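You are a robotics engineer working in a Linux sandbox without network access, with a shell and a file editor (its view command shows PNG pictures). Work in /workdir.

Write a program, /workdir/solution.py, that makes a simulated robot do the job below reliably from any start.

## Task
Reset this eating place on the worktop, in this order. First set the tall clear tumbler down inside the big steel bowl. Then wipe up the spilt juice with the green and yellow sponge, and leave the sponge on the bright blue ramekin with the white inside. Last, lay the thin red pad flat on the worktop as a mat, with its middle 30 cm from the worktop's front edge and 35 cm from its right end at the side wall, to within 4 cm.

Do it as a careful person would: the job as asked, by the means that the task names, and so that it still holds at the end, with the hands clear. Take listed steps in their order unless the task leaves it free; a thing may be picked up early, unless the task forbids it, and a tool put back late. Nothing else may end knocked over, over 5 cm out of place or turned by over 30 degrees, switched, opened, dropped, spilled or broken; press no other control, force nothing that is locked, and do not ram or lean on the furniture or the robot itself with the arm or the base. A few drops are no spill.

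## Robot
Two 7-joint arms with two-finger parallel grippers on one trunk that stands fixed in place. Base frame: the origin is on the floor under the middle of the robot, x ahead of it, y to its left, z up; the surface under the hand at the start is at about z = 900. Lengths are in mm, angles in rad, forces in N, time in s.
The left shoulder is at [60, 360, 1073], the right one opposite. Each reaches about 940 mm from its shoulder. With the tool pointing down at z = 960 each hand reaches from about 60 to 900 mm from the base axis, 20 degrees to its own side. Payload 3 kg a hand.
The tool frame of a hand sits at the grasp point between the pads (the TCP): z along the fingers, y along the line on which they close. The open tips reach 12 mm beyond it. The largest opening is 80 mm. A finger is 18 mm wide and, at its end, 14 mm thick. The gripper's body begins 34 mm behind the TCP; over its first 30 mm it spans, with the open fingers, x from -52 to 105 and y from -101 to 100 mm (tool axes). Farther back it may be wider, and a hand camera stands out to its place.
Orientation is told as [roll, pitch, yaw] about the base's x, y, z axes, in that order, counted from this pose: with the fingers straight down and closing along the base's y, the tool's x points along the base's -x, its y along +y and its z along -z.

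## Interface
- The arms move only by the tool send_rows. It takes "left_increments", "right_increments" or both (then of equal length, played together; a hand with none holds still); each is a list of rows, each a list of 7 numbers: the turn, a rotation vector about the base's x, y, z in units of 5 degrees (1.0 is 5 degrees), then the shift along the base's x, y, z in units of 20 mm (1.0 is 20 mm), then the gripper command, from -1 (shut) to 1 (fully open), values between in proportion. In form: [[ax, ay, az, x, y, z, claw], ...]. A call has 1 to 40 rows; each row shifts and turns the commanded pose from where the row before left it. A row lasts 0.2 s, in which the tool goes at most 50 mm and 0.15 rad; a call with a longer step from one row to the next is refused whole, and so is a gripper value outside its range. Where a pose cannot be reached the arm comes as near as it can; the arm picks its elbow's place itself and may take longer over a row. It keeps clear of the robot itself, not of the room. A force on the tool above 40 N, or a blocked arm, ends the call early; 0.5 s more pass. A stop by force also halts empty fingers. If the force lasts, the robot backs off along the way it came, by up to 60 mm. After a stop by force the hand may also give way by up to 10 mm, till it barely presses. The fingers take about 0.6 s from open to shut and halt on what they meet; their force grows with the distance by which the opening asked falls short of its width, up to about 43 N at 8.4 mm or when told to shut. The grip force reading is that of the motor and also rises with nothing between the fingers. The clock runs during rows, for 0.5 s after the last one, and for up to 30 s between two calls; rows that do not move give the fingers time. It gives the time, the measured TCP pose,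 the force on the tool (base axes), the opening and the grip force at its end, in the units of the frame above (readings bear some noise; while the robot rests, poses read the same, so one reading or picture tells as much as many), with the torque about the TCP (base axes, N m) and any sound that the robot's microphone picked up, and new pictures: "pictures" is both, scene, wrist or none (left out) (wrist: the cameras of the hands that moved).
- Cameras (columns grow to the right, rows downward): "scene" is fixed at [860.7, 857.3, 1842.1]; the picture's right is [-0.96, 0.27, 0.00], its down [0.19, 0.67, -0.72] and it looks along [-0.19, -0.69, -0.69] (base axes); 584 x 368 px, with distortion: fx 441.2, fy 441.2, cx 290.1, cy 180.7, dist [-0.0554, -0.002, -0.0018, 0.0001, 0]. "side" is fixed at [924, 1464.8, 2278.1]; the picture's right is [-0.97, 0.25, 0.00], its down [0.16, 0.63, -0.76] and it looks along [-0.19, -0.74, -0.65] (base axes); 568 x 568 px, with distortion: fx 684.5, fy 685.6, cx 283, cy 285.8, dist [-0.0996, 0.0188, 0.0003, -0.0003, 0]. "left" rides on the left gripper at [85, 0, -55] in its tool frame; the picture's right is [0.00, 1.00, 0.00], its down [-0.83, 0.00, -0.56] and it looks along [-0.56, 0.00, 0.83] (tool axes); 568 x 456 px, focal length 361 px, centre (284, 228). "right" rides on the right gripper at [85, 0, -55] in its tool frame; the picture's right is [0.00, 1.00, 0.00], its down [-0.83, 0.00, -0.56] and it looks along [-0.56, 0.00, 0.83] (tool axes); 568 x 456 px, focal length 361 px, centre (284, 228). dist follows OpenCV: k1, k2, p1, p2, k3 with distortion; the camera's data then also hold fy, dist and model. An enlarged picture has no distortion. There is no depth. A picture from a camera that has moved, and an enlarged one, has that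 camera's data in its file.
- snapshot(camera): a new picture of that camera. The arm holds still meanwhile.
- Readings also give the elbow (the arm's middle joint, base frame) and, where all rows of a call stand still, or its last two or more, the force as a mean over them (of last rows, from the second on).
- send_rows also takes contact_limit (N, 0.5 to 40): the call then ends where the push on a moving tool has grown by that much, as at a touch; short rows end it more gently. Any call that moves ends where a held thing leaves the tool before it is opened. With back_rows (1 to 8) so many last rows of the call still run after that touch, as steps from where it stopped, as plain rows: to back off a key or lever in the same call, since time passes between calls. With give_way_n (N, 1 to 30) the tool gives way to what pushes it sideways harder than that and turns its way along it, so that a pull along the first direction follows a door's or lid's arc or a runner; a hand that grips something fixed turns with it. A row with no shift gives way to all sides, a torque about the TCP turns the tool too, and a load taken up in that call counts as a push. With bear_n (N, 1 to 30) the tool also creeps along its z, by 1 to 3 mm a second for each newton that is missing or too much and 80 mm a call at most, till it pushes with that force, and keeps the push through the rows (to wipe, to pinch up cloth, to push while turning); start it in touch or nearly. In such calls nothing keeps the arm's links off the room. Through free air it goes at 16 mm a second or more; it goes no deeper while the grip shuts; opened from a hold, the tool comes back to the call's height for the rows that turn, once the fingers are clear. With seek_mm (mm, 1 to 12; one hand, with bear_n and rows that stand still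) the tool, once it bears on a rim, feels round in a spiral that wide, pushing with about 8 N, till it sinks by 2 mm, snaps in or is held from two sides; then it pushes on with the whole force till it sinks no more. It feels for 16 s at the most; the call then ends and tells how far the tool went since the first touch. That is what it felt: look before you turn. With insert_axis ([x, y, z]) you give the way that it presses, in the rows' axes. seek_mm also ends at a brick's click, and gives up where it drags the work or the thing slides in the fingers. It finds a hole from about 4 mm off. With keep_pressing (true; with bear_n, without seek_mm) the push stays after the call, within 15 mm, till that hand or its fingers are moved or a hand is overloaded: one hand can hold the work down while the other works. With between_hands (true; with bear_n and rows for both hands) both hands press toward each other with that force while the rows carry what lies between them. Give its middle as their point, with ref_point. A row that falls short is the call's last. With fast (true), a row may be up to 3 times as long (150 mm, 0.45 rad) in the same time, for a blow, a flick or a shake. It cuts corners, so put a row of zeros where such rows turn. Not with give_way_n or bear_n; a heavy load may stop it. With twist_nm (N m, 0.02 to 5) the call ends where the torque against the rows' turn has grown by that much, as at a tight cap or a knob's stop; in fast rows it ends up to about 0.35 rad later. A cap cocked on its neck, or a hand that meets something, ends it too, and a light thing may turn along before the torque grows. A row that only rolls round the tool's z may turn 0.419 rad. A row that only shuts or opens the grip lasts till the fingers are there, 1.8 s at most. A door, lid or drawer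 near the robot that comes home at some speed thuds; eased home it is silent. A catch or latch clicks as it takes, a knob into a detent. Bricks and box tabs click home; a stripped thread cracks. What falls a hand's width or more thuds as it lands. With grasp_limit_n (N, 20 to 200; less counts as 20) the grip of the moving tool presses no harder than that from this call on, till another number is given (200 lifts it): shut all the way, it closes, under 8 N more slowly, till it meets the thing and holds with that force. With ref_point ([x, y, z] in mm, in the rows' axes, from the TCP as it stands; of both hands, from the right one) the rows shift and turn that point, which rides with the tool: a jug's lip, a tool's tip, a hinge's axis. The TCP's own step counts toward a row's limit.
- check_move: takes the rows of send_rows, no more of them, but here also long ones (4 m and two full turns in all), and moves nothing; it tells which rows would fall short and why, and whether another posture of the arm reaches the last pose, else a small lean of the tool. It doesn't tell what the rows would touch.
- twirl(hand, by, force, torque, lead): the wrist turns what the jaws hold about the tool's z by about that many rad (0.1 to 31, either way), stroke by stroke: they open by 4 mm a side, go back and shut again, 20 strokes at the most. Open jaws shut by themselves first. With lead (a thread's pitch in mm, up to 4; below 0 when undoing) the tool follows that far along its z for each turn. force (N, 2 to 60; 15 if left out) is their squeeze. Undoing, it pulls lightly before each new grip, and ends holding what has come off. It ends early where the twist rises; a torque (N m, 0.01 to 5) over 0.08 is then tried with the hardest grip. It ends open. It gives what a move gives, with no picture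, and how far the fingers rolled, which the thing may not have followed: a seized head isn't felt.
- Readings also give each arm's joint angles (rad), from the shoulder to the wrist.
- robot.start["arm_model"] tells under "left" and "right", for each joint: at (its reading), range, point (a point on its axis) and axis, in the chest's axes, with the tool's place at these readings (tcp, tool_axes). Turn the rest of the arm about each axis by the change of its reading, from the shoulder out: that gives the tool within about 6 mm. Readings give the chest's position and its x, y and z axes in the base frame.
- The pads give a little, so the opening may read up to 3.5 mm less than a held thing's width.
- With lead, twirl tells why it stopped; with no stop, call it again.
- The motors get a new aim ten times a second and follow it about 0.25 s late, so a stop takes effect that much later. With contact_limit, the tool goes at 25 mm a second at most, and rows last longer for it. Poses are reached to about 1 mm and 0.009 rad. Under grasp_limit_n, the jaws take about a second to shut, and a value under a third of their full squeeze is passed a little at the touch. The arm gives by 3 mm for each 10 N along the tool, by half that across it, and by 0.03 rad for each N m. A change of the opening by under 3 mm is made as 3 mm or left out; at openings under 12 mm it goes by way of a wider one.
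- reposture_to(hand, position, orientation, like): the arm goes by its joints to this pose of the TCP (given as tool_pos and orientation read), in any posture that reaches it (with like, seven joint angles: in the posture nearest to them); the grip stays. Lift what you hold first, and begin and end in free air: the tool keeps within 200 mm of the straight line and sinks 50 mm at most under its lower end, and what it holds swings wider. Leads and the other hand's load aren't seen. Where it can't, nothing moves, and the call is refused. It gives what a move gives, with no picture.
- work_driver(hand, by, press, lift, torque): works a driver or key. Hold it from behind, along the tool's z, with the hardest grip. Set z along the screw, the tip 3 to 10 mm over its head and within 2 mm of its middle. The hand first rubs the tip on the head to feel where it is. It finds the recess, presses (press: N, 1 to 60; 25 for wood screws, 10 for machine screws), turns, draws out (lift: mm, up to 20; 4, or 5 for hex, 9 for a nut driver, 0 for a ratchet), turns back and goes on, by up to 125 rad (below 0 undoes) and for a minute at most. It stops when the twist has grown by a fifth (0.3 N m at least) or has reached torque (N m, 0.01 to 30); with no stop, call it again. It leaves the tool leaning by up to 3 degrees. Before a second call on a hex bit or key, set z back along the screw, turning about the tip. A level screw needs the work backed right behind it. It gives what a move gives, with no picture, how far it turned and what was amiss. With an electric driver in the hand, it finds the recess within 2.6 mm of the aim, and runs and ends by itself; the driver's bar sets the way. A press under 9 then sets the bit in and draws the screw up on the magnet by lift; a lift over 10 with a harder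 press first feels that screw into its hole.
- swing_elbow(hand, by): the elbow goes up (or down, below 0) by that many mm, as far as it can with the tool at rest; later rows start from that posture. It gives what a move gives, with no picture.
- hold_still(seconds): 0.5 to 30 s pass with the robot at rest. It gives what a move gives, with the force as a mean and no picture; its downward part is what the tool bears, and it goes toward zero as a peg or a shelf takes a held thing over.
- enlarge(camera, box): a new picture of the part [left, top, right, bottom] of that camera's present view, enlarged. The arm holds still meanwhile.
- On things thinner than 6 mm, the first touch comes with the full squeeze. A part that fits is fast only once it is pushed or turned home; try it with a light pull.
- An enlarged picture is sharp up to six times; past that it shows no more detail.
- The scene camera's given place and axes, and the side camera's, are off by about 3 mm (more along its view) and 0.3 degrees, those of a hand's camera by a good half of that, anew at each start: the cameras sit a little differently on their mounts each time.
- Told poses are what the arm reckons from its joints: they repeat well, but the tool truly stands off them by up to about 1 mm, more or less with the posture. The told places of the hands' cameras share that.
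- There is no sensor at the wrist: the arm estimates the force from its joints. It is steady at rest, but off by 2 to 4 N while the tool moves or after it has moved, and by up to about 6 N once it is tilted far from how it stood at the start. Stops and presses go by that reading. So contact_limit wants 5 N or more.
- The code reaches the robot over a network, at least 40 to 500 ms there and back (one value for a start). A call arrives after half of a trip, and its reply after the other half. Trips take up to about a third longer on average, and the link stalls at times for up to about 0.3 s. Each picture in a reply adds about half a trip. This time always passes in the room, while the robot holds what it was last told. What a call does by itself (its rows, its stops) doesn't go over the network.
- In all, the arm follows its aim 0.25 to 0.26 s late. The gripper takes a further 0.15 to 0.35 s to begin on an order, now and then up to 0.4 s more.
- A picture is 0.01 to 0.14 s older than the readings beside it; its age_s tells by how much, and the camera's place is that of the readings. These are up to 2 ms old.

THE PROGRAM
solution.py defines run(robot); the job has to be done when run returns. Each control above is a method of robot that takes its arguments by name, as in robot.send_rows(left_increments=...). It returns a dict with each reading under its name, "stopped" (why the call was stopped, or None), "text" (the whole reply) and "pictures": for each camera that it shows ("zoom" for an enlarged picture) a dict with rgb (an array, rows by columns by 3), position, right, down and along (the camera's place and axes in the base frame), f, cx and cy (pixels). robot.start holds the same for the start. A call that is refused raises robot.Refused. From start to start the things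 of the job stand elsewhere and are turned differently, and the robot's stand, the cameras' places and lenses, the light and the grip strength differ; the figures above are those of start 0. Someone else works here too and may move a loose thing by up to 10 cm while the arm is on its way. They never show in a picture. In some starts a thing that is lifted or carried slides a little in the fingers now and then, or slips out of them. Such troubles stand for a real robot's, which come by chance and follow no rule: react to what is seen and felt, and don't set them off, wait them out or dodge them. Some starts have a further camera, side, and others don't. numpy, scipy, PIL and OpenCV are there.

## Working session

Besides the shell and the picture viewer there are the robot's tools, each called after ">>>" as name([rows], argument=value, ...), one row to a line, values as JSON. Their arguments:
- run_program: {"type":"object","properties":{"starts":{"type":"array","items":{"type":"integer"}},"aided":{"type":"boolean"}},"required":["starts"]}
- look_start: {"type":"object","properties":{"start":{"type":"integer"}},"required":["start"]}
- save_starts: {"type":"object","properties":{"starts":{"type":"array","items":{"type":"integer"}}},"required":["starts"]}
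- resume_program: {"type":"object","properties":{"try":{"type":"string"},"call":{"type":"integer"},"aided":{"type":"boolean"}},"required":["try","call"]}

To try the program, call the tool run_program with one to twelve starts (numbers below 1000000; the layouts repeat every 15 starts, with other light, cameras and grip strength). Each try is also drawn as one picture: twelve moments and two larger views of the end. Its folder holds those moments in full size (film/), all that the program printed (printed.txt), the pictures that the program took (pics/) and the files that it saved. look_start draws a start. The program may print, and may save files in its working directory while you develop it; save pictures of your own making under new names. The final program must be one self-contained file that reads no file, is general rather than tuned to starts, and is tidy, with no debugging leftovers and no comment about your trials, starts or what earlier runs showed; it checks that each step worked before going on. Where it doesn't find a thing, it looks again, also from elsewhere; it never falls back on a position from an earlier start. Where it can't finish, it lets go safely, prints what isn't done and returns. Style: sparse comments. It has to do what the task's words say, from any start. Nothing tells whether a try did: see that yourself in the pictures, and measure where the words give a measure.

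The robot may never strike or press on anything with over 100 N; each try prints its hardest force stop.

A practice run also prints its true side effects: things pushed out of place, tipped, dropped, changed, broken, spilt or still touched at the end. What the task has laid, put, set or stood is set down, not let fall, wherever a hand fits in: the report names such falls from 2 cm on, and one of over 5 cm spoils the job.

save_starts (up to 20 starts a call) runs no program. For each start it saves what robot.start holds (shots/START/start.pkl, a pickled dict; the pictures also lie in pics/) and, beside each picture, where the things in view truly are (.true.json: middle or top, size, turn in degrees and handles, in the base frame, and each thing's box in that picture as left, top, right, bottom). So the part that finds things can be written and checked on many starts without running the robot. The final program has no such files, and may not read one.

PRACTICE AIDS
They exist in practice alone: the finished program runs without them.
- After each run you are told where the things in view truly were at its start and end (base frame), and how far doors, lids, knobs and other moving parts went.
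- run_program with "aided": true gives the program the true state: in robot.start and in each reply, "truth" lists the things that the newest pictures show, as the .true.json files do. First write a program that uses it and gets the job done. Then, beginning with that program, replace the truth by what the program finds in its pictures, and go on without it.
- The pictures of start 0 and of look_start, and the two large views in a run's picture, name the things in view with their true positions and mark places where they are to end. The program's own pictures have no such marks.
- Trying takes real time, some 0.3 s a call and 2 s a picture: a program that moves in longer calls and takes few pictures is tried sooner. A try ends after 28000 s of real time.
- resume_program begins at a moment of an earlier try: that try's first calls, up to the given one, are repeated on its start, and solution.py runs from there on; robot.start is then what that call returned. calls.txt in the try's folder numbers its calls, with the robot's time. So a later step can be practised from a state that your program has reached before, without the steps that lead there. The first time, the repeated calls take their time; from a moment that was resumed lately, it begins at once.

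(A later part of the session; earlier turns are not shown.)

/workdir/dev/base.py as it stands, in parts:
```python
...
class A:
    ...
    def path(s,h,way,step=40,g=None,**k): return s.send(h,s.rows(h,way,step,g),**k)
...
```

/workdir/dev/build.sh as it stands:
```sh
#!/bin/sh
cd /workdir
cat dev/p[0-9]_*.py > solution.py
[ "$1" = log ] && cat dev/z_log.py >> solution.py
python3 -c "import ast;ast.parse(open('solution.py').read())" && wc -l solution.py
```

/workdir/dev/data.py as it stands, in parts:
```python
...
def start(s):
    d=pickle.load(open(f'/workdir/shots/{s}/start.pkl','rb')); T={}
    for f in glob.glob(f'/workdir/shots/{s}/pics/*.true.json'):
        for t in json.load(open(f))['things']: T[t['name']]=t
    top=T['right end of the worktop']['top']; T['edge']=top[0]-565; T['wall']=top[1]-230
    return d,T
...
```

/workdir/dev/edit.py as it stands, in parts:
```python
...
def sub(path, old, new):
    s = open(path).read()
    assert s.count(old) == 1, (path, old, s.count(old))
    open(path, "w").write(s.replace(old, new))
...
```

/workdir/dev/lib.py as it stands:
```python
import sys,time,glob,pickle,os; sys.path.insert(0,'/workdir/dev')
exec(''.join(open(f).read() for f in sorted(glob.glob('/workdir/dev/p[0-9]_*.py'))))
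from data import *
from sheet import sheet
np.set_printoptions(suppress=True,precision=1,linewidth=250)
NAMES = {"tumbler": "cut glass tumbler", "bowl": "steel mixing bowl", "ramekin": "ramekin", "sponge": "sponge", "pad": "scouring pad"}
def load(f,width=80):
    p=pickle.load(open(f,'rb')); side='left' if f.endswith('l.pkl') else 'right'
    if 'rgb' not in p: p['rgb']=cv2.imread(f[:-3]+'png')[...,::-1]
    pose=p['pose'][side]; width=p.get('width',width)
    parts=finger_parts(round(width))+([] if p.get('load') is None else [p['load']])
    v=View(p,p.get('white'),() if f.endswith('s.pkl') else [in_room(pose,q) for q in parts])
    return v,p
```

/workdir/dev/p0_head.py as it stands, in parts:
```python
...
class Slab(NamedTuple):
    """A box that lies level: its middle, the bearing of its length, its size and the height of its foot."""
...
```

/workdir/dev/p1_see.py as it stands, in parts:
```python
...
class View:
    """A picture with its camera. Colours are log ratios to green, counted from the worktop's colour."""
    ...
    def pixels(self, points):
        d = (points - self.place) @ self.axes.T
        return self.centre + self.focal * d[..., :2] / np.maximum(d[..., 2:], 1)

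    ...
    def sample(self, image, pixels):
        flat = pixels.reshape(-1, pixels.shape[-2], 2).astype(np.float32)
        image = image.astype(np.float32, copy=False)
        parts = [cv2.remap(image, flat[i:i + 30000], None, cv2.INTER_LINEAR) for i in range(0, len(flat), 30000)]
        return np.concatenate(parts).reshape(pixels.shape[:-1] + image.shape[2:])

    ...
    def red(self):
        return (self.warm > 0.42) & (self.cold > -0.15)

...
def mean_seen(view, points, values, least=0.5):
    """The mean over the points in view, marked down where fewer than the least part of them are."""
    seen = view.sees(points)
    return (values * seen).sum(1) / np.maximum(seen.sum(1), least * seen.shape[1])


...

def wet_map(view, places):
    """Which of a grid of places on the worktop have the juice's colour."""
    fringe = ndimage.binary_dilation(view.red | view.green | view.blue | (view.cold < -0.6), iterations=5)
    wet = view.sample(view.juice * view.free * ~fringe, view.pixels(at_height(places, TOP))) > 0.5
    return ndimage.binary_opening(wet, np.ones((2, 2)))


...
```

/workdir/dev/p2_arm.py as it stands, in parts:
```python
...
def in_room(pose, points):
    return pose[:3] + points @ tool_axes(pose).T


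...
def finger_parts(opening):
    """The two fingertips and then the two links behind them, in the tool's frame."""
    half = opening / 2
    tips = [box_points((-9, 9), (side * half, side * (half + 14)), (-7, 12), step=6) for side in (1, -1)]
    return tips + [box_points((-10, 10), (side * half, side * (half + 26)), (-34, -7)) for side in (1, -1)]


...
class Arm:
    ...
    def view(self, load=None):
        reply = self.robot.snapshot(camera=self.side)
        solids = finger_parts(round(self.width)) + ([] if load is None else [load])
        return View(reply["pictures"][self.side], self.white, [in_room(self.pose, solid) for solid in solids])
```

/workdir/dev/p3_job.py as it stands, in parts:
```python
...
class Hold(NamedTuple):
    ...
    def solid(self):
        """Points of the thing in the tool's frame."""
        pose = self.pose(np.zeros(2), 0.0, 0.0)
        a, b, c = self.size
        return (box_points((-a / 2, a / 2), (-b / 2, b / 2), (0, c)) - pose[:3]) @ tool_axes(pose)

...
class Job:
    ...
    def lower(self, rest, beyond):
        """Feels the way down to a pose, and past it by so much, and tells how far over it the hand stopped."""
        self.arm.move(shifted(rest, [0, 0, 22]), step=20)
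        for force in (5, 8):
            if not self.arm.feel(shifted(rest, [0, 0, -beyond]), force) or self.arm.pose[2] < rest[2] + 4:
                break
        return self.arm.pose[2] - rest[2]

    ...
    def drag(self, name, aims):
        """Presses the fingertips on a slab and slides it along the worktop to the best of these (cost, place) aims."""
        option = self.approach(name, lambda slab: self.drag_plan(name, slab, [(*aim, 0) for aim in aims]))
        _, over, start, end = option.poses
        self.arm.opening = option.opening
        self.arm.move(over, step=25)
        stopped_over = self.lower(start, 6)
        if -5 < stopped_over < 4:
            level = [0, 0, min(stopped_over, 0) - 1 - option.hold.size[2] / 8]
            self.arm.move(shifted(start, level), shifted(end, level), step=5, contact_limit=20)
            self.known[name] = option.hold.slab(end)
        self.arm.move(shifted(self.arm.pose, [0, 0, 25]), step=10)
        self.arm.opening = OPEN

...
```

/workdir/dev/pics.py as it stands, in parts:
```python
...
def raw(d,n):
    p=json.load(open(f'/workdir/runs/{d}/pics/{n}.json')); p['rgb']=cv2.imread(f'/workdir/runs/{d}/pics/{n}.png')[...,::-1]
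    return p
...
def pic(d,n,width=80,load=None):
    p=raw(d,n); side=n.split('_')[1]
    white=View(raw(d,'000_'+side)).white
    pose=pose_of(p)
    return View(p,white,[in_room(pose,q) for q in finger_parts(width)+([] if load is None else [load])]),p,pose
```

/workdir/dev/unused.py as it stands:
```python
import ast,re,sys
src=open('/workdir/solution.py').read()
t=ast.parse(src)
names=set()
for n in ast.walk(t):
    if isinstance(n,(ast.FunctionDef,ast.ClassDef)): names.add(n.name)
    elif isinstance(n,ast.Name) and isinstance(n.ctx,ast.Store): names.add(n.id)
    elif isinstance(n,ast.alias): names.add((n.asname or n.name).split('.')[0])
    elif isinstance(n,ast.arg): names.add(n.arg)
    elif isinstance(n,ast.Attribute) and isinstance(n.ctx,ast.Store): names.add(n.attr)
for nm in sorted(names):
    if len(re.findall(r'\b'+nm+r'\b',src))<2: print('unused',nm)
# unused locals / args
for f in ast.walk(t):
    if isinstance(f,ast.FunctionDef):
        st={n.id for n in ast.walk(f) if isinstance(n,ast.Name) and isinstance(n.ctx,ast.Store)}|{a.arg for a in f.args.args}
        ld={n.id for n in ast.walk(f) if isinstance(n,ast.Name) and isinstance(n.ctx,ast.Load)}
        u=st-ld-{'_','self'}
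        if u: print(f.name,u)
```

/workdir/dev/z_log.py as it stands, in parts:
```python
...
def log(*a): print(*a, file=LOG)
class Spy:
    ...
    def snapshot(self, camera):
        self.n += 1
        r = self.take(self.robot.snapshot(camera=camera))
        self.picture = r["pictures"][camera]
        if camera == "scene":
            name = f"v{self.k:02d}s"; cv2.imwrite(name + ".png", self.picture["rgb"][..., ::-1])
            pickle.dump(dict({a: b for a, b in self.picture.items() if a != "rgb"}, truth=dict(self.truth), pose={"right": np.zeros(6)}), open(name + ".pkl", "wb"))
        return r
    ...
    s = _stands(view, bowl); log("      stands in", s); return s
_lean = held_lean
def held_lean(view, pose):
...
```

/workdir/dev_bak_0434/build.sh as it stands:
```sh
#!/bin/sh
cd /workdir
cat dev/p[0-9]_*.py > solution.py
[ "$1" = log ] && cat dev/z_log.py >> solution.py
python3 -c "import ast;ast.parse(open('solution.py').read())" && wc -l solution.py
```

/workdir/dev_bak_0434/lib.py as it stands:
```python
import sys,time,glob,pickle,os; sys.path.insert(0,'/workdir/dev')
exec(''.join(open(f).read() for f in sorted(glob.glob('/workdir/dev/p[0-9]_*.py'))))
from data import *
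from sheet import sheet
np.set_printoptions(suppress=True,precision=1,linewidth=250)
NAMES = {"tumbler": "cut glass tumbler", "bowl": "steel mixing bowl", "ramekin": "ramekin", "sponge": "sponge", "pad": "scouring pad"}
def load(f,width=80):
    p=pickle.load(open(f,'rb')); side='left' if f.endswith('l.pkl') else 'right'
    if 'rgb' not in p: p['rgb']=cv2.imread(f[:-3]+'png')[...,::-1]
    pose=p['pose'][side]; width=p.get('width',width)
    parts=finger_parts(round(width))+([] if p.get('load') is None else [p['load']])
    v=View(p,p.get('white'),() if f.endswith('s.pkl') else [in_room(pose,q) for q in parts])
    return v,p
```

```bash
cd /workdir && sh dev/build.sh log
```

```text
1366 solution.py
```

>>> run_program(starts=[6003], aided=true)

```text
start 6003: the program ran to its end; ended at 196 s after 124 calls; force stops 0; side effects: none; picture: runs/048_start6003/film.png
truly, at the start (base frame, mm): cut glass tumbler middle [764.0, -226.0, 959.0], turned -38.0 degrees; steel mixing bowl middle [504.0, 157.0, 953.0], turned -179.0 degrees; sponge middle [461.0, -49.0, 916.0]; ramekin middle [733.0, -39.0, 923.0], turned -170.0 degrees; scouring pad middle [606.0, -412.0, 905.0], turned -128.0 degrees; right end of the worktop top [965.0, -320.0, 900.0], turned -90.0 degrees; yellow egg separator middle [720.0, 138.0, 944.0], turned -115.0 degrees; oil bottle cap middle [820.0, 285.0, 1113.0], turned -80.0 degrees; clean floral bowl middle [730.0, 160.0, 928.0], turned -90.0 degrees; salt pot middle [700.0, 285.0, 920.0], turned -90.0 degrees; oil bottle middle [820.0, 285.0, 1009.0], turned -80.0 degrees
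truly, at the end (base frame, mm): cut glass tumbler middle [501.0, 154.0, 962.0], turned 0.0 degrees; steel mixing bowl middle [504.0, 157.0, 953.0], turned -179.0 degrees; sponge middle [734.0, -37.0, 962.0]; ramekin middle [733.0, -39.0, 923.0], turned -170.0 degrees; scouring pad middle [697.0, -198.0, 905.0], turned -128.0 degrees; right end of the worktop top [965.0, -320.0, 900.0], turned -90.0 degrees
truly, parts that move: dial turns from 0 (shut) to 355 (open) degrees: 0 at the start, 0 to 0 on the way, 0 at the end; kitchen scale tare button slides from 0 (shut) to 2 (open) mm: -0 at the start, -0 to -0 on the way, -0 at the end
All done.
```

View /workdir/dev/ends047.png

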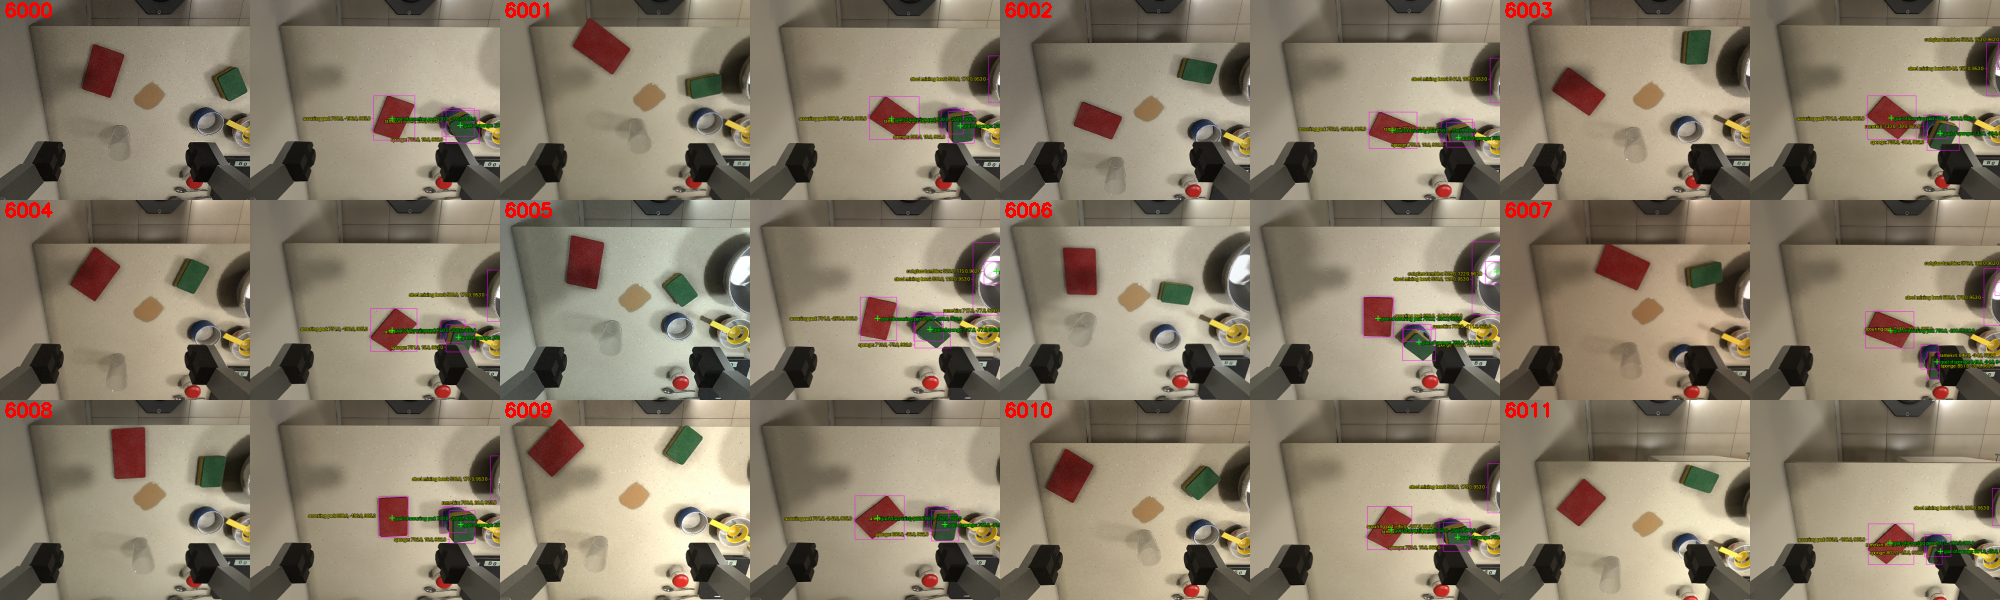

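```bash
cd /workdir && sed -n '/== lay the pad/,$p' runs/048_start6003/log.txt | cut -c1-230; cat > solution.py <<'E'
def run(robot):
    for k, v in robot.start.items():
        if k not in ("pictures", "arm_model", "truth", "text") and not k.startswith("left"): print(k, v)
E
```

```text
== lay the pad in its place
 97 t=146.8 r rows 9 {} [690.5, -305.2, 1190.5] [ -3.   3. 164.] F [-0.4, 2.2, -0.4] w 79.5 gf 0.1 el [199.9, -351.9, 1368.0] q3 0.07  
 98 t=148.2 r rows 4 {} [663.8, -408.4, 1189.5] [  0.  -0. 159.] F [-0.6, 0.4, -1.2] w 79.5 gf 0.1 el [187.1, -369.8, 1373.9] q3 -0.002  
 99 picture v18
      look ('pad',) pad[ 1.8 -1. ] 0.6s
100 check 10 every row is in reach
      choose 3312 (np.float64(2.3), array([ 698.3, -194. ,  922.6,    4.5,  -11.1,  111.8]), 20.0, (np.float64(0.0), np.float64(22.608976426165505), 12, 60), 'gap', np.float64(34.7)) 0.0s
101 t=152.3 r rows 9 {} [619.0, -408.0, 1155.5] [  2.   9. 122.] F [0.3, 1.5, 0.0] w 79.5 gf 0.1 el [128.0, -363.1, 1392.0] q3 0.002  
102 t=153.7 r rows 4 {} [606.2, -409.2, 1078.9] [  0.  12. 112.] F [0.1, 1.2, 0.4] w 79.5 gf 0.1 el [128.0, -363.1, 1392.0] q3 0.007  
103 picture v19
      look ('pad',) pad[-0.3 -1.1] 0.7s
104 t=156.1 r rows 5 {} [605.5, -413.5, 972.3] [  0.  12. 112.] F [0.0, 1.8, 0.3] w 31.6 gf 0.1 el [171.2, -366.8, 1379.9] q3 -0.005  
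105 t=157.1 r rows 2 {} [606.0, -412.9, 945.4] [  0.  12. 112.] F [-0.4, 1.9, 1.2] w 19.7 gf 0.0 el [186.0, -368.1, 1374.1] q3 -0.009  
106 t=159.4 r rows 8 {'contact_limit': 5} [606.1, -412.8, 922.3] [  0.  12. 112.] F [0.9, 0.6, -0.1] w 19.7 gf 0.0 el [199.1, -368.9, 1368.0] q3 -0.012 stopped in row 8 (right hand): the force on the tool changed by as much as was
107 t=167.2 r rows 36 {'contact_limit': 20} [672.0, -251.0, 920.8] [  0.  12. 112.] F [-0.2, -0.9, 2.5] w 19.7 gf 0.1 el [254.2, -327.0, 1334.0] q3 0.087  
      truth moved scouring pad [606.0, -412.0, 904.0] -> [667.0, -269.0, 903.0] tilt 0
108 t=170.4 r rows 13 {'contact_limit': 20} [696.2, -194.9, 920.5] [  0.  12. 112.] F [-1.4, -1.8, 3.5] w 19.7 gf 0.1 el [276.0, -308.1, 1312.0] q3 0.11  
      truth moved scouring pad [667.0, -269.0, 903.0] -> [690.0, -217.0, 903.0] tilt 0
109 t=171.6 r rows 3 {} [696.6, -194.3, 944.1] [  0.  12. 112.] F [0.9, 1.8, -0.7] w 19.7 gf 0.1 el [268.0, -308.8, 1320.0] q3 0.119  
110 t=173.8 r rows 8 {} [720.0, -254.6, 1189.1] [ -0.   0. 112.] F [-0.4, 2.0, -1.3] w 80.0 gf 0.0 el [250.0, -338.9, 1337.1] q3 0.141  
111 picture v20
      look ('pad',) bowl[-3.  2.] ramekin[-0.2  0.2] pad[ 0.4 -1.8] sponge[ 0.1 -0.6] 0.6s
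112 check 7 every row is in reach
      choose 3312 (np.float64(1.5), array([ 698.3, -194. ,  922.6,    4.5,  -11.1,  112.2]), 20.0, (np.float64(0.0), np.float64(22.608976426165505), 12, 60), 'gap', np.float64(43.9)) 0.0s
113 t=177.7 r rows 6 {} [689.2, -213.3, 1079.7] [  0.  12. 112.] F [-0.6, 1.4, 0.1] w 80.0 gf 0.0 el [224.0, -322.1, 1353.0] q3 0.143  
114 picture v21
      look ('pad',) ramekin[-0.5  0.3] pad[-0.3 -1.6] 0.7s
115 t=180.1 r rows 5 {} [690.0, -218.5, 972.7] [ -0.  12. 112.] F [-0.7, 0.5, -0.1] w 38.0 gf 0.0 el [250.0, -321.1, 1336.1] q3 0.131  
116 t=181.1 r rows 2 {} [689.4, -217.3, 945.0] [  0.  12. 112.] F [-0.7, 0.9, 0.1] w 20.0 gf 0.1 el [260.0, -319.1, 1328.0] q3 0.124  
117 t=183.3 r rows 8 {'contact_limit': 5} [689.6, -216.8, 922.4] [  0.  12. 112.] F [-1.4, 1.8, 1.4] w 20.0 gf 0.1 el [268.9, -317.2, 1319.9] q3 0.119 stopped in row 8 (right hand): the force on the tool changed by as much as was 
118 t=185.3 r rows 7 {'contact_limit': 20} [697.8, -194.4, 921.2] [  0.  12. 112.] F [0.1, -1.3, 1.0] w 20.0 gf 0.1 el [277.1, -309.0, 1311.8] q3 0.127  
      truth moved scouring pad [690.0, -216.0, 904.0] -> [697.0, -198.0, 904.0] tilt 0
119 t=186.5 r rows 3 {} [697.2, -193.6, 945.8] [  0.  12. 112.] F [0.4, 1.0, -3.0] w 20.0 gf 0.2 el [268.0, -311.1, 1320.0] q3 0.134  
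120 t=188.8 r rows 8 {} [722.4, -254.5, 1189.5] [  0.  -0. 112.] F [-0.1, 1.4, -1.1] w 80.0 gf 0.1 el [254.8, -340.0, 1334.1] q3 0.159  
121 picture v22
      look ('pad',) bowl[-2.3  1.7] ramekin[0.7 3.7] pad[ 0.6 -0.9] sponge[ 0.3 -0.5] 0.7s
== take the hand clear
122 t=192.0 r rows 9 {} [644.2, -256.0, 1247.6] [ 6.  2. 68.] F [1.3, -0.1, -1.4] w 80.0 gf 0.1 el [204.9, -339.0, 1365.0] q3 0.096  
123 t=194.4 r rows 9 {} [543.5, -258.9, 1323.2] [ 3. 13. 13.] F [0.1, 0.5, -1.7] w 80.0 gf 0.0 el [153.1, -343.0, 1386.1] q3 0.061  
124 t=195.6 r rows 3 {} [519.1, -261.1, 1340.8] [-0. 15.  0.] F [-0.6, 0.7, -0.9] w 80.0 gf 0.0 el [145.2, -344.0, 1388.0] q3 0.061  
elbow min y -372.2
```

>>> resume_program(try="047_start6003", call=106)

```text
start 6003: the program ran to its end; ended at 155 s after 0 calls; force stops 0; side effects: scouring pad is still touched; picture: runs/049_start6003/film.png
truly, at the start (base frame, mm): cut glass tumbler middle [764.0, -226.0, 959.0], turned -38.0 degrees; steel mixing bowl middle [504.0, 157.0, 953.0], turned -179.0 degrees; sponge middle [461.0, -49.0, 916.0]; ramekin middle [733.0, -39.0, 923.0], turned -170.0 degrees; scouring pad middle [606.0, -412.0, 905.0], turned -128.0 degrees; right end of the worktop top [965.0, -320.0, 900.0], turned -90.0 degrees; yellow egg separator middle [720.0, 138.0, 944.0], turned -115.0 degrees; oil bottle cap middle [820.0, 285.0, 1113.0], turned -80.0 degrees; clean floral bowl middle [730.0, 160.0, 928.0], turned -90.0 degrees; salt pot middle [700.0, 285.0, 920.0], turned -90.0 degrees; oil bottle middle [820.0, 285.0, 1009.0], turned -80.0 degrees
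truly, at the end (base frame, mm): cut glass tumbler middle [502.0, 153.0, 962.0], turned 0.0 degrees; steel mixing bowl middle [504.0, 157.0, 953.0], turned -179.0 degrees; sponge middle [735.0, -38.0, 962.0]; ramekin middle [733.0, -39.0, 923.0], turned -170.0 degrees; scouring pad middle [695.0, -388.0, 904.0], turned -129.0 degrees; right end of the worktop top [965.0, -320.0, 900.0], turned -90.0 degrees
truly, parts that move: dial turns from 0 (shut) to 355 (open) degrees: 0 at the start, 0 to 0 on the way, 0 at the end; kitchen scale tare button slides from 0 (shut) to 2 (open) mm: -0 at the start, -0 to -0 on the way, -0 at the end
stopped stopped in row 8 (right hand): the force on the tool changed by as much as was asked; the commanded pose now lies on the row's line, as far along as the tool got
t 155.3
right_tool_pos [606.1, -413.1, 922.5]
right_orientation [-0.004, 0.207, 1.949]
right_force [0.7, 0.9, 1.3]
right_moment [-0.03, 0.18, 0.21]
right_gripper_width 19.7
right_finger_force 0.0
right_joint angles [-0.056, 0.185, -0.014, 2.278, -0.325, 0.609, -1.758]
right_elbow [199.0, -368.9, 1368.0]
right joints allow a turn about the tool's z of [4.712, -1.92]
chest position [-0.1, 0.1, 1073.1]
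chest axes [[1.0, 0.0, 0.0], [0.0, 1.0, 0.0], [0.0, 0.0, 1.0]]
stopped in row 8 (right hand) the force on the tool changed by as much as was asked; the commanded pose now lies on the row's line, as far along as the tool got
```

>>> resume_program(try="047_start6003", call=107)

```text
start 6003: the program ran to its end; ended at 157 s after 0 calls; force stops 1, the hardest at 40 N; side effects: scouring pad is still touched; picture: runs/050_start6003/film.png
truly, at the start (base frame, mm): cut glass tumbler middle [764.0, -226.0, 959.0], turned -38.0 degrees; steel mixing bowl middle [504.0, 157.0, 953.0], turned -179.0 degrees; sponge middle [461.0, -49.0, 916.0]; ramekin middle [733.0, -39.0, 923.0], turned -170.0 degrees; scouring pad middle [606.0, -412.0, 905.0], turned -128.0 degrees; right end of the worktop top [965.0, -320.0, 900.0], turned -90.0 degrees; yellow egg separator middle [720.0, 138.0, 944.0], turned -115.0 degrees; oil bottle cap middle [820.0, 285.0, 1113.0], turned -80.0 degrees; clean floral bowl middle [730.0, 160.0, 928.0], turned -90.0 degrees; salt pot middle [700.0, 285.0, 920.0], turned -90.0 degrees; oil bottle middle [820.0, 285.0, 1009.0], turned -80.0 degrees
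truly, at the end (base frame, mm): cut glass tumbler middle [502.0, 153.0, 962.0], turned 0.0 degrees; steel mixing bowl middle [504.0, 157.0, 953.0], turned -179.0 degrees; sponge middle [735.0, -38.0, 962.0]; ramekin middle [733.0, -39.0, 923.0], turned -170.0 degrees; scouring pad middle [699.0, -380.0, 904.0], turned -129.0 degrees; right end of the worktop top [965.0, -320.0, 900.0], turned -90.0 degrees
stopped stopped in row 5 (right hand): the force on the tool passed its limit at 40 N (the readings are from after the stop); the commanded pose is now the measured one
t 156.9
right_tool_pos [610.5, -402.8, 922.0]
right_orientation [-0.004, 0.207, 1.949]
right_force [-0.1, 0.9, 0.6]
right_moment [-0.11, -0.01, 0.18]
right_gripper_width 19.7
right_finger_force 0.1
right_joint angles [-0.044, 0.195, -0.007, 2.264, -0.326, 0.616, -1.738]
right_elbow [202.0, -366.9, 1367.0]
right joints allow a turn about the tool's z of [4.712, -1.92]
chest position [-0.1, 0.1, 1073.1]
chest axes [[1.0, 0.0, 0.0], [0.0, 1.0, 0.0], [0.0, 0.0, 1.0]]
stops so far 1, the hardest at 40 N
stopped in row 5 (right hand) the force on the tool passed its limit at 40 N (the readings are from after the stop); the commanded pose is now the measured one
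```

```bash
cd /workdir && cat dev/edit.py; cat > solution.py <<'E'
import cv2
def run(robot):
    p = robot.snapshot(camera="right")["pictures"]["right"]
    cv2.imwrite("touch.png", p["rgb"][..., ::-1])
E
```

```text
H, S, A, J, Z = ("/workdir/dev/"+n for n in ("p0_head.py", "p1_see.py", "p2_arm.py", "p3_job.py", "z_log.py"))
def sub(path, old, new):
    s = open(path).read()
    assert s.count(old) == 1, (path, old, s.count(old))
    open(path, "w").write(s.replace(old, new))
def between(path, a, b, new):
    s = open(path).read()
    i = s.index(a); j = s.index(b, i)
    open(path, "w").write(s[:i] + new + s[j:])
```

>>> resume_program(try="047_start6003", call=106)

```text
start 6003: the program ran to its end; ended at 155 s after 1 calls; force stops 0; side effects: scouring pad is still touched; picture: runs/051_start6003/film.png
truly, at the start (base frame, mm): cut glass tumbler middle [764.0, -226.0, 959.0], turned -38.0 degrees; steel mixing bowl middle [504.0, 157.0, 953.0], turned -179.0 degrees; sponge middle [461.0, -49.0, 916.0]; ramekin middle [733.0, -39.0, 923.0], turned -170.0 degrees; scouring pad middle [606.0, -412.0, 905.0], turned -128.0 degrees; right end of the worktop top [965.0, -320.0, 900.0], turned -90.0 degrees; yellow egg separator middle [720.0, 138.0, 944.0], turned -115.0 degrees; oil bottle cap middle [820.0, 285.0, 1113.0], turned -80.0 degrees; clean floral bowl middle [730.0, 160.0, 928.0], turned -90.0 degrees; salt pot middle [700.0, 285.0, 920.0], turned -90.0 degrees; oil bottle middle [820.0, 285.0, 1009.0], turned -80.0 degrees
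truly, at the end (base frame, mm): cut glass tumbler middle [502.0, 153.0, 962.0], turned 0.0 degrees; steel mixing bowl middle [504.0, 157.0, 953.0], turned -179.0 degrees; sponge middle [735.0, -38.0, 962.0]; ramekin middle [733.0, -39.0, 923.0], turned -170.0 degrees; scouring pad middle [695.0, -388.0, 904.0], turned -129.0 degrees; right end of the worktop top [965.0, -320.0, 900.0], turned -90.0 degrees
```

>>> resume_program(try="048_start6003", call=106)

```text
start 6003: the program ran to its end; ended at 160 s after 1 calls; force stops 0; side effects: scouring pad is still touched; picture: runs/052_start6003/film.png
truly, at the start (base frame, mm): cut glass tumbler middle [764.0, -226.0, 959.0], turned -38.0 degrees; steel mixing bowl middle [504.0, 157.0, 953.0], turned -179.0 degrees; sponge middle [461.0, -49.0, 916.0]; ramekin middle [733.0, -39.0, 923.0], turned -170.0 degrees; scouring pad middle [606.0, -412.0, 905.0], turned -128.0 degrees; right end of the worktop top [965.0, -320.0, 900.0], turned -90.0 degrees; yellow egg separator middle [720.0, 138.0, 944.0], turned -115.0 degrees; oil bottle cap middle [820.0, 285.0, 1113.0], turned -80.0 degrees; clean floral bowl middle [730.0, 160.0, 928.0], turned -90.0 degrees; salt pot middle [700.0, 285.0, 920.0], turned -90.0 degrees; oil bottle middle [820.0, 285.0, 1009.0], turned -80.0 degrees
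truly, at the end (base frame, mm): cut glass tumbler middle [501.0, 154.0, 962.0], turned 0.0 degrees; steel mixing bowl middle [504.0, 157.0, 953.0], turned -179.0 degrees; sponge middle [734.0, -37.0, 962.0]; ramekin middle [733.0, -39.0, 923.0], turned -170.0 degrees; scouring pad middle [606.0, -412.0, 904.0], turned -128.0 degrees; right end of the worktop top [965.0, -320.0, 900.0], turned -90.0 degrees
truly, parts that move: dial turns from 0 (shut) to 355 (open) degrees: 0 at the start, 0 to 0 on the way, 0 at the end; kitchen scale tare button slides from 0 (shut) to 2 (open) mm: -0 at the start, -0 to -0 on the way, -0 at the end
```

View /workdir/runs/047_start6005/film.png

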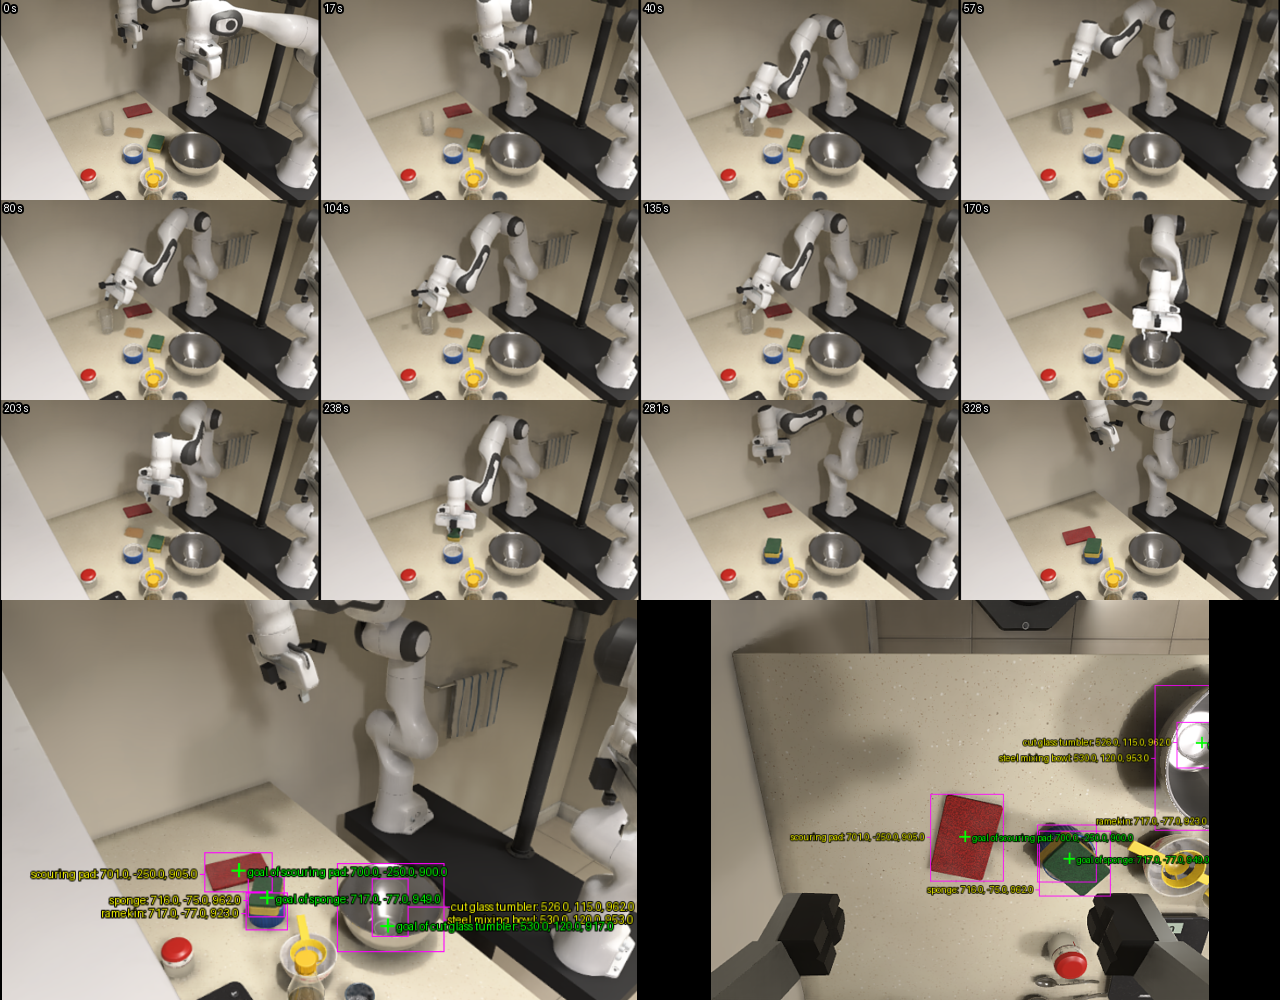

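```bash
cd /workdir && python -c "
import cv2,numpy as np
a,b=(cv2.imread(f'runs/{n}_start6003/touch.png') for n in ('051','052'))
cv2.imwrite('dev/touch.png',np.hstack([a,b]))"; ls runs/051_start6003/pics runs/052_start6003/pics
```

```text
runs/051_start6003/pics:
132_right.json
132_right.png

runs/052_start6003/pics:
131_right.json
131_right.png
```

View /workdir/dev/touch.png

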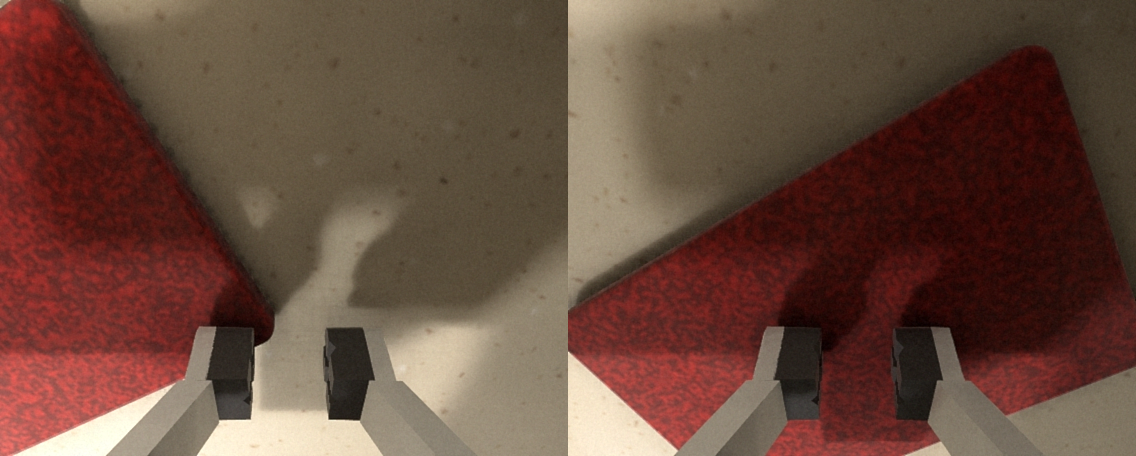

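```bash
cd /workdir && python - <<'E'
import sys; sys.path.insert(0,'dev')
from edit import *
sub(S, '''def wet_map(view, places):''', '''def bare_part(view, pad):
    """How much of the pad's place, as far as it is in view, is not red."""
    points = pad.solid()
    top = points[points[:, 2] == points[:, 2].max()]
    return mean_seen(view, top[None], view.sample(view.warm, view.pixels(top)) < 0.2, 0.1)[0]


def wet_map(view, places):''')
sub(J, '''        stopped_over = self.lower(start, 6)
        if -5 < stopped_over < 4:
''', '''        stopped_over = self.lower(start, 6)
        pad_moved = name == "pad" and bare_part(self.arm.view(), self.known[name]) > 0.35
        if -5 < stopped_over < 4 and not pad_moved:
''')
s=open(Z).read()
s=s.replace("_lean = held_lean","_bare = bare_part\ndef bare_part(view, pad):\n    b = _bare(view, pad); log('      == bare', round(float(b), 2)); return b\n_lean = held_lean")
open(Z,'w').write(s)
E
sh dev/build.sh; cat dev/pics.py; python - <<'E'
import sys; sys.path.insert(0,'/workdir'); sys.path.insert(0,'/workdir/dev')
import numpy as np
import solution as s
from pics import pic
for run,name in (('runs/051_start6003','132_right'),('runs/052_start6003','131_right')):
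    white=s.View(pic('runs/047_start6003','000_right')).white
    pose=np.array([606.1,-413.1,922.5,4.5,-11.1,111.8])
    v=s.View(pic(run,name),white,[s.in_room(pose,x) for x in s.finger_parts(20)])
    for d in ([0,0],[10,0],[20,0],[0,20],[0,-20],[-20,0],[40,0],[-40,0],[0,40],[0,-40],[60,0],[-60,0],[0,60],[0,-60]):
        print(run,d,round(s.bare_part(v,s.Slab(np.array([606.,-412])+d,-128,s.PAD)),2))
E
```

```text
1270 solution.py
from lib import *
import json
def raw(d,n):
    p=json.load(open(f'/workdir/runs/{d}/pics/{n}.json')); p['rgb']=cv2.imread(f'/workdir/runs/{d}/pics/{n}.png')[...,::-1]
    return p
def pose_of(p):
    r,dn,al=(np.array(p[k]) for k in ('right','down','along'))
    R=np.array([r,dn,al]).T@np.linalg.inv(np.array([[0,1,0],[-0.83,0,-0.56],[-0.56,0,0.83]]).T)
    U,_,V=np.linalg.svd(R); R=U@V
    place=np.array(p['position'])-R@CAMERA
    along=R[:,2]; lean=np.degrees(np.arctan2(length(along[:2]),-along[2]))*unit(bearing(along))
    yaw=bearing(Rotation.from_rotvec([-lean[1],lean[0],0],degrees=True).apply(-R[:,0]))
    return np.array([*place,*lean,wound(yaw,easy_yaw(place[:2]))])
def pic(d,n,width=80,load=None):
    p=raw(d,n); side=n.split('_')[1]
    white=View(raw(d,'000_'+side)).white
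    pose=pose_of(p)
    return View(p,white,[in_room(pose,q) for q in finger_parts(width)+([] if load is None else [load])]),p,poseTraceback (most recent call last):
  File "<stdin>", line 6, in <module>
  File "/workdir/dev/pics.py", line 15, in pic
    p=raw(d,n); side=n.split('_')[1]
  File "/workdir/dev/pics.py", line 4, in raw
    p=json.load(open(f'/workdir/runs/{d}/pics/{n}.json')); p['rgb']=cv2.imread(f'/workdir/runs/{d}/pics/{n}.png')[...,::-1]
                ~~~~^^^^^^^^^^^^^^^^^^^^^^^^^^^^^^^^^^^^
FileNotFoundError: [Errno 2] No such file or directory: '/workdir/runs/runs/047_start6003/pics/000_right.json'
```

```bash
cd /workdir && python - <<'E'
import sys; sys.path.insert(0,'/workdir'); sys.path.insert(0,'/workdir/dev')
import numpy as np
import solution as s
from pics import raw
for run,name in (('051_start6003','132_right'),('052_start6003','131_right')):
    white=s.View(raw('047_start6003','000_right')).white
    pose=np.array([606.1,-413.1,922.5,4.5,-11.1,111.8])
    v=s.View(raw(run,name),white,[s.in_room(pose,x) for x in s.finger_parts(20)])
    print(run,[(d,round(float(s.bare_part(v,s.Slab(np.array([606.,-412])+d,-128,s.PAD))),2)) for d in ([0,0],[10,0],[20,0],[0,20],[0,-20],[-20,0],[40,0],[-40,0],[0,40],[0,-40],[60,0],[-60,0],[0,60],[0,-60])])
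    print(np.percentile(v.warm[v.free>0],[1,10,30,50,70,90,99]).round(2))
E
```

```text
051_start6003 [([0, 0], 0.7), ([10, 0], 0.64), ([20, 0], 0.62), ([0, 20], 0.67), ([0, -20], 0.71), ([-20, 0], 0.78), ([40, 0], 0.48), ([-40, 0], 0.92), ([0, 40], 0.63), ([0, -40], 0.69), ([60, 0], 0.41), ([-60, 0], 1.0), ([0, 60], 0.72), ([0, -60], 0.72)]
[-0.  -0.   0.   0.1  0.6  0.9  1. ]
052_start6003 [([0, 0], 0.07), ([10, 0], 0.14), ([20, 0], 0.23), ([0, 20], 0.13), ([0, -20], 0.27), ([-20, 0], 0.13), ([40, 0], 0.37), ([-40, 0], 0.19), ([0, 40], 0.2), ([0, -40], 0.33), ([60, 0], 0.5), ([-60, 0], 0.25), ([0, 60], 0.2), ([0, -60], 0.33)]
[-0.   0.   0.1  0.6  0.8  1.   1.1]
```

```bash
cd /workdir && sh dev/build.sh && python dev/unused.py && awk 'length>120' solution.py; cp solution.py dev/solution_v053.py; mkdir -p dev/bak053; cp dev/p[0-9]_*.py dev/bak053/
```

```text
1270 solution.py
unused run
```

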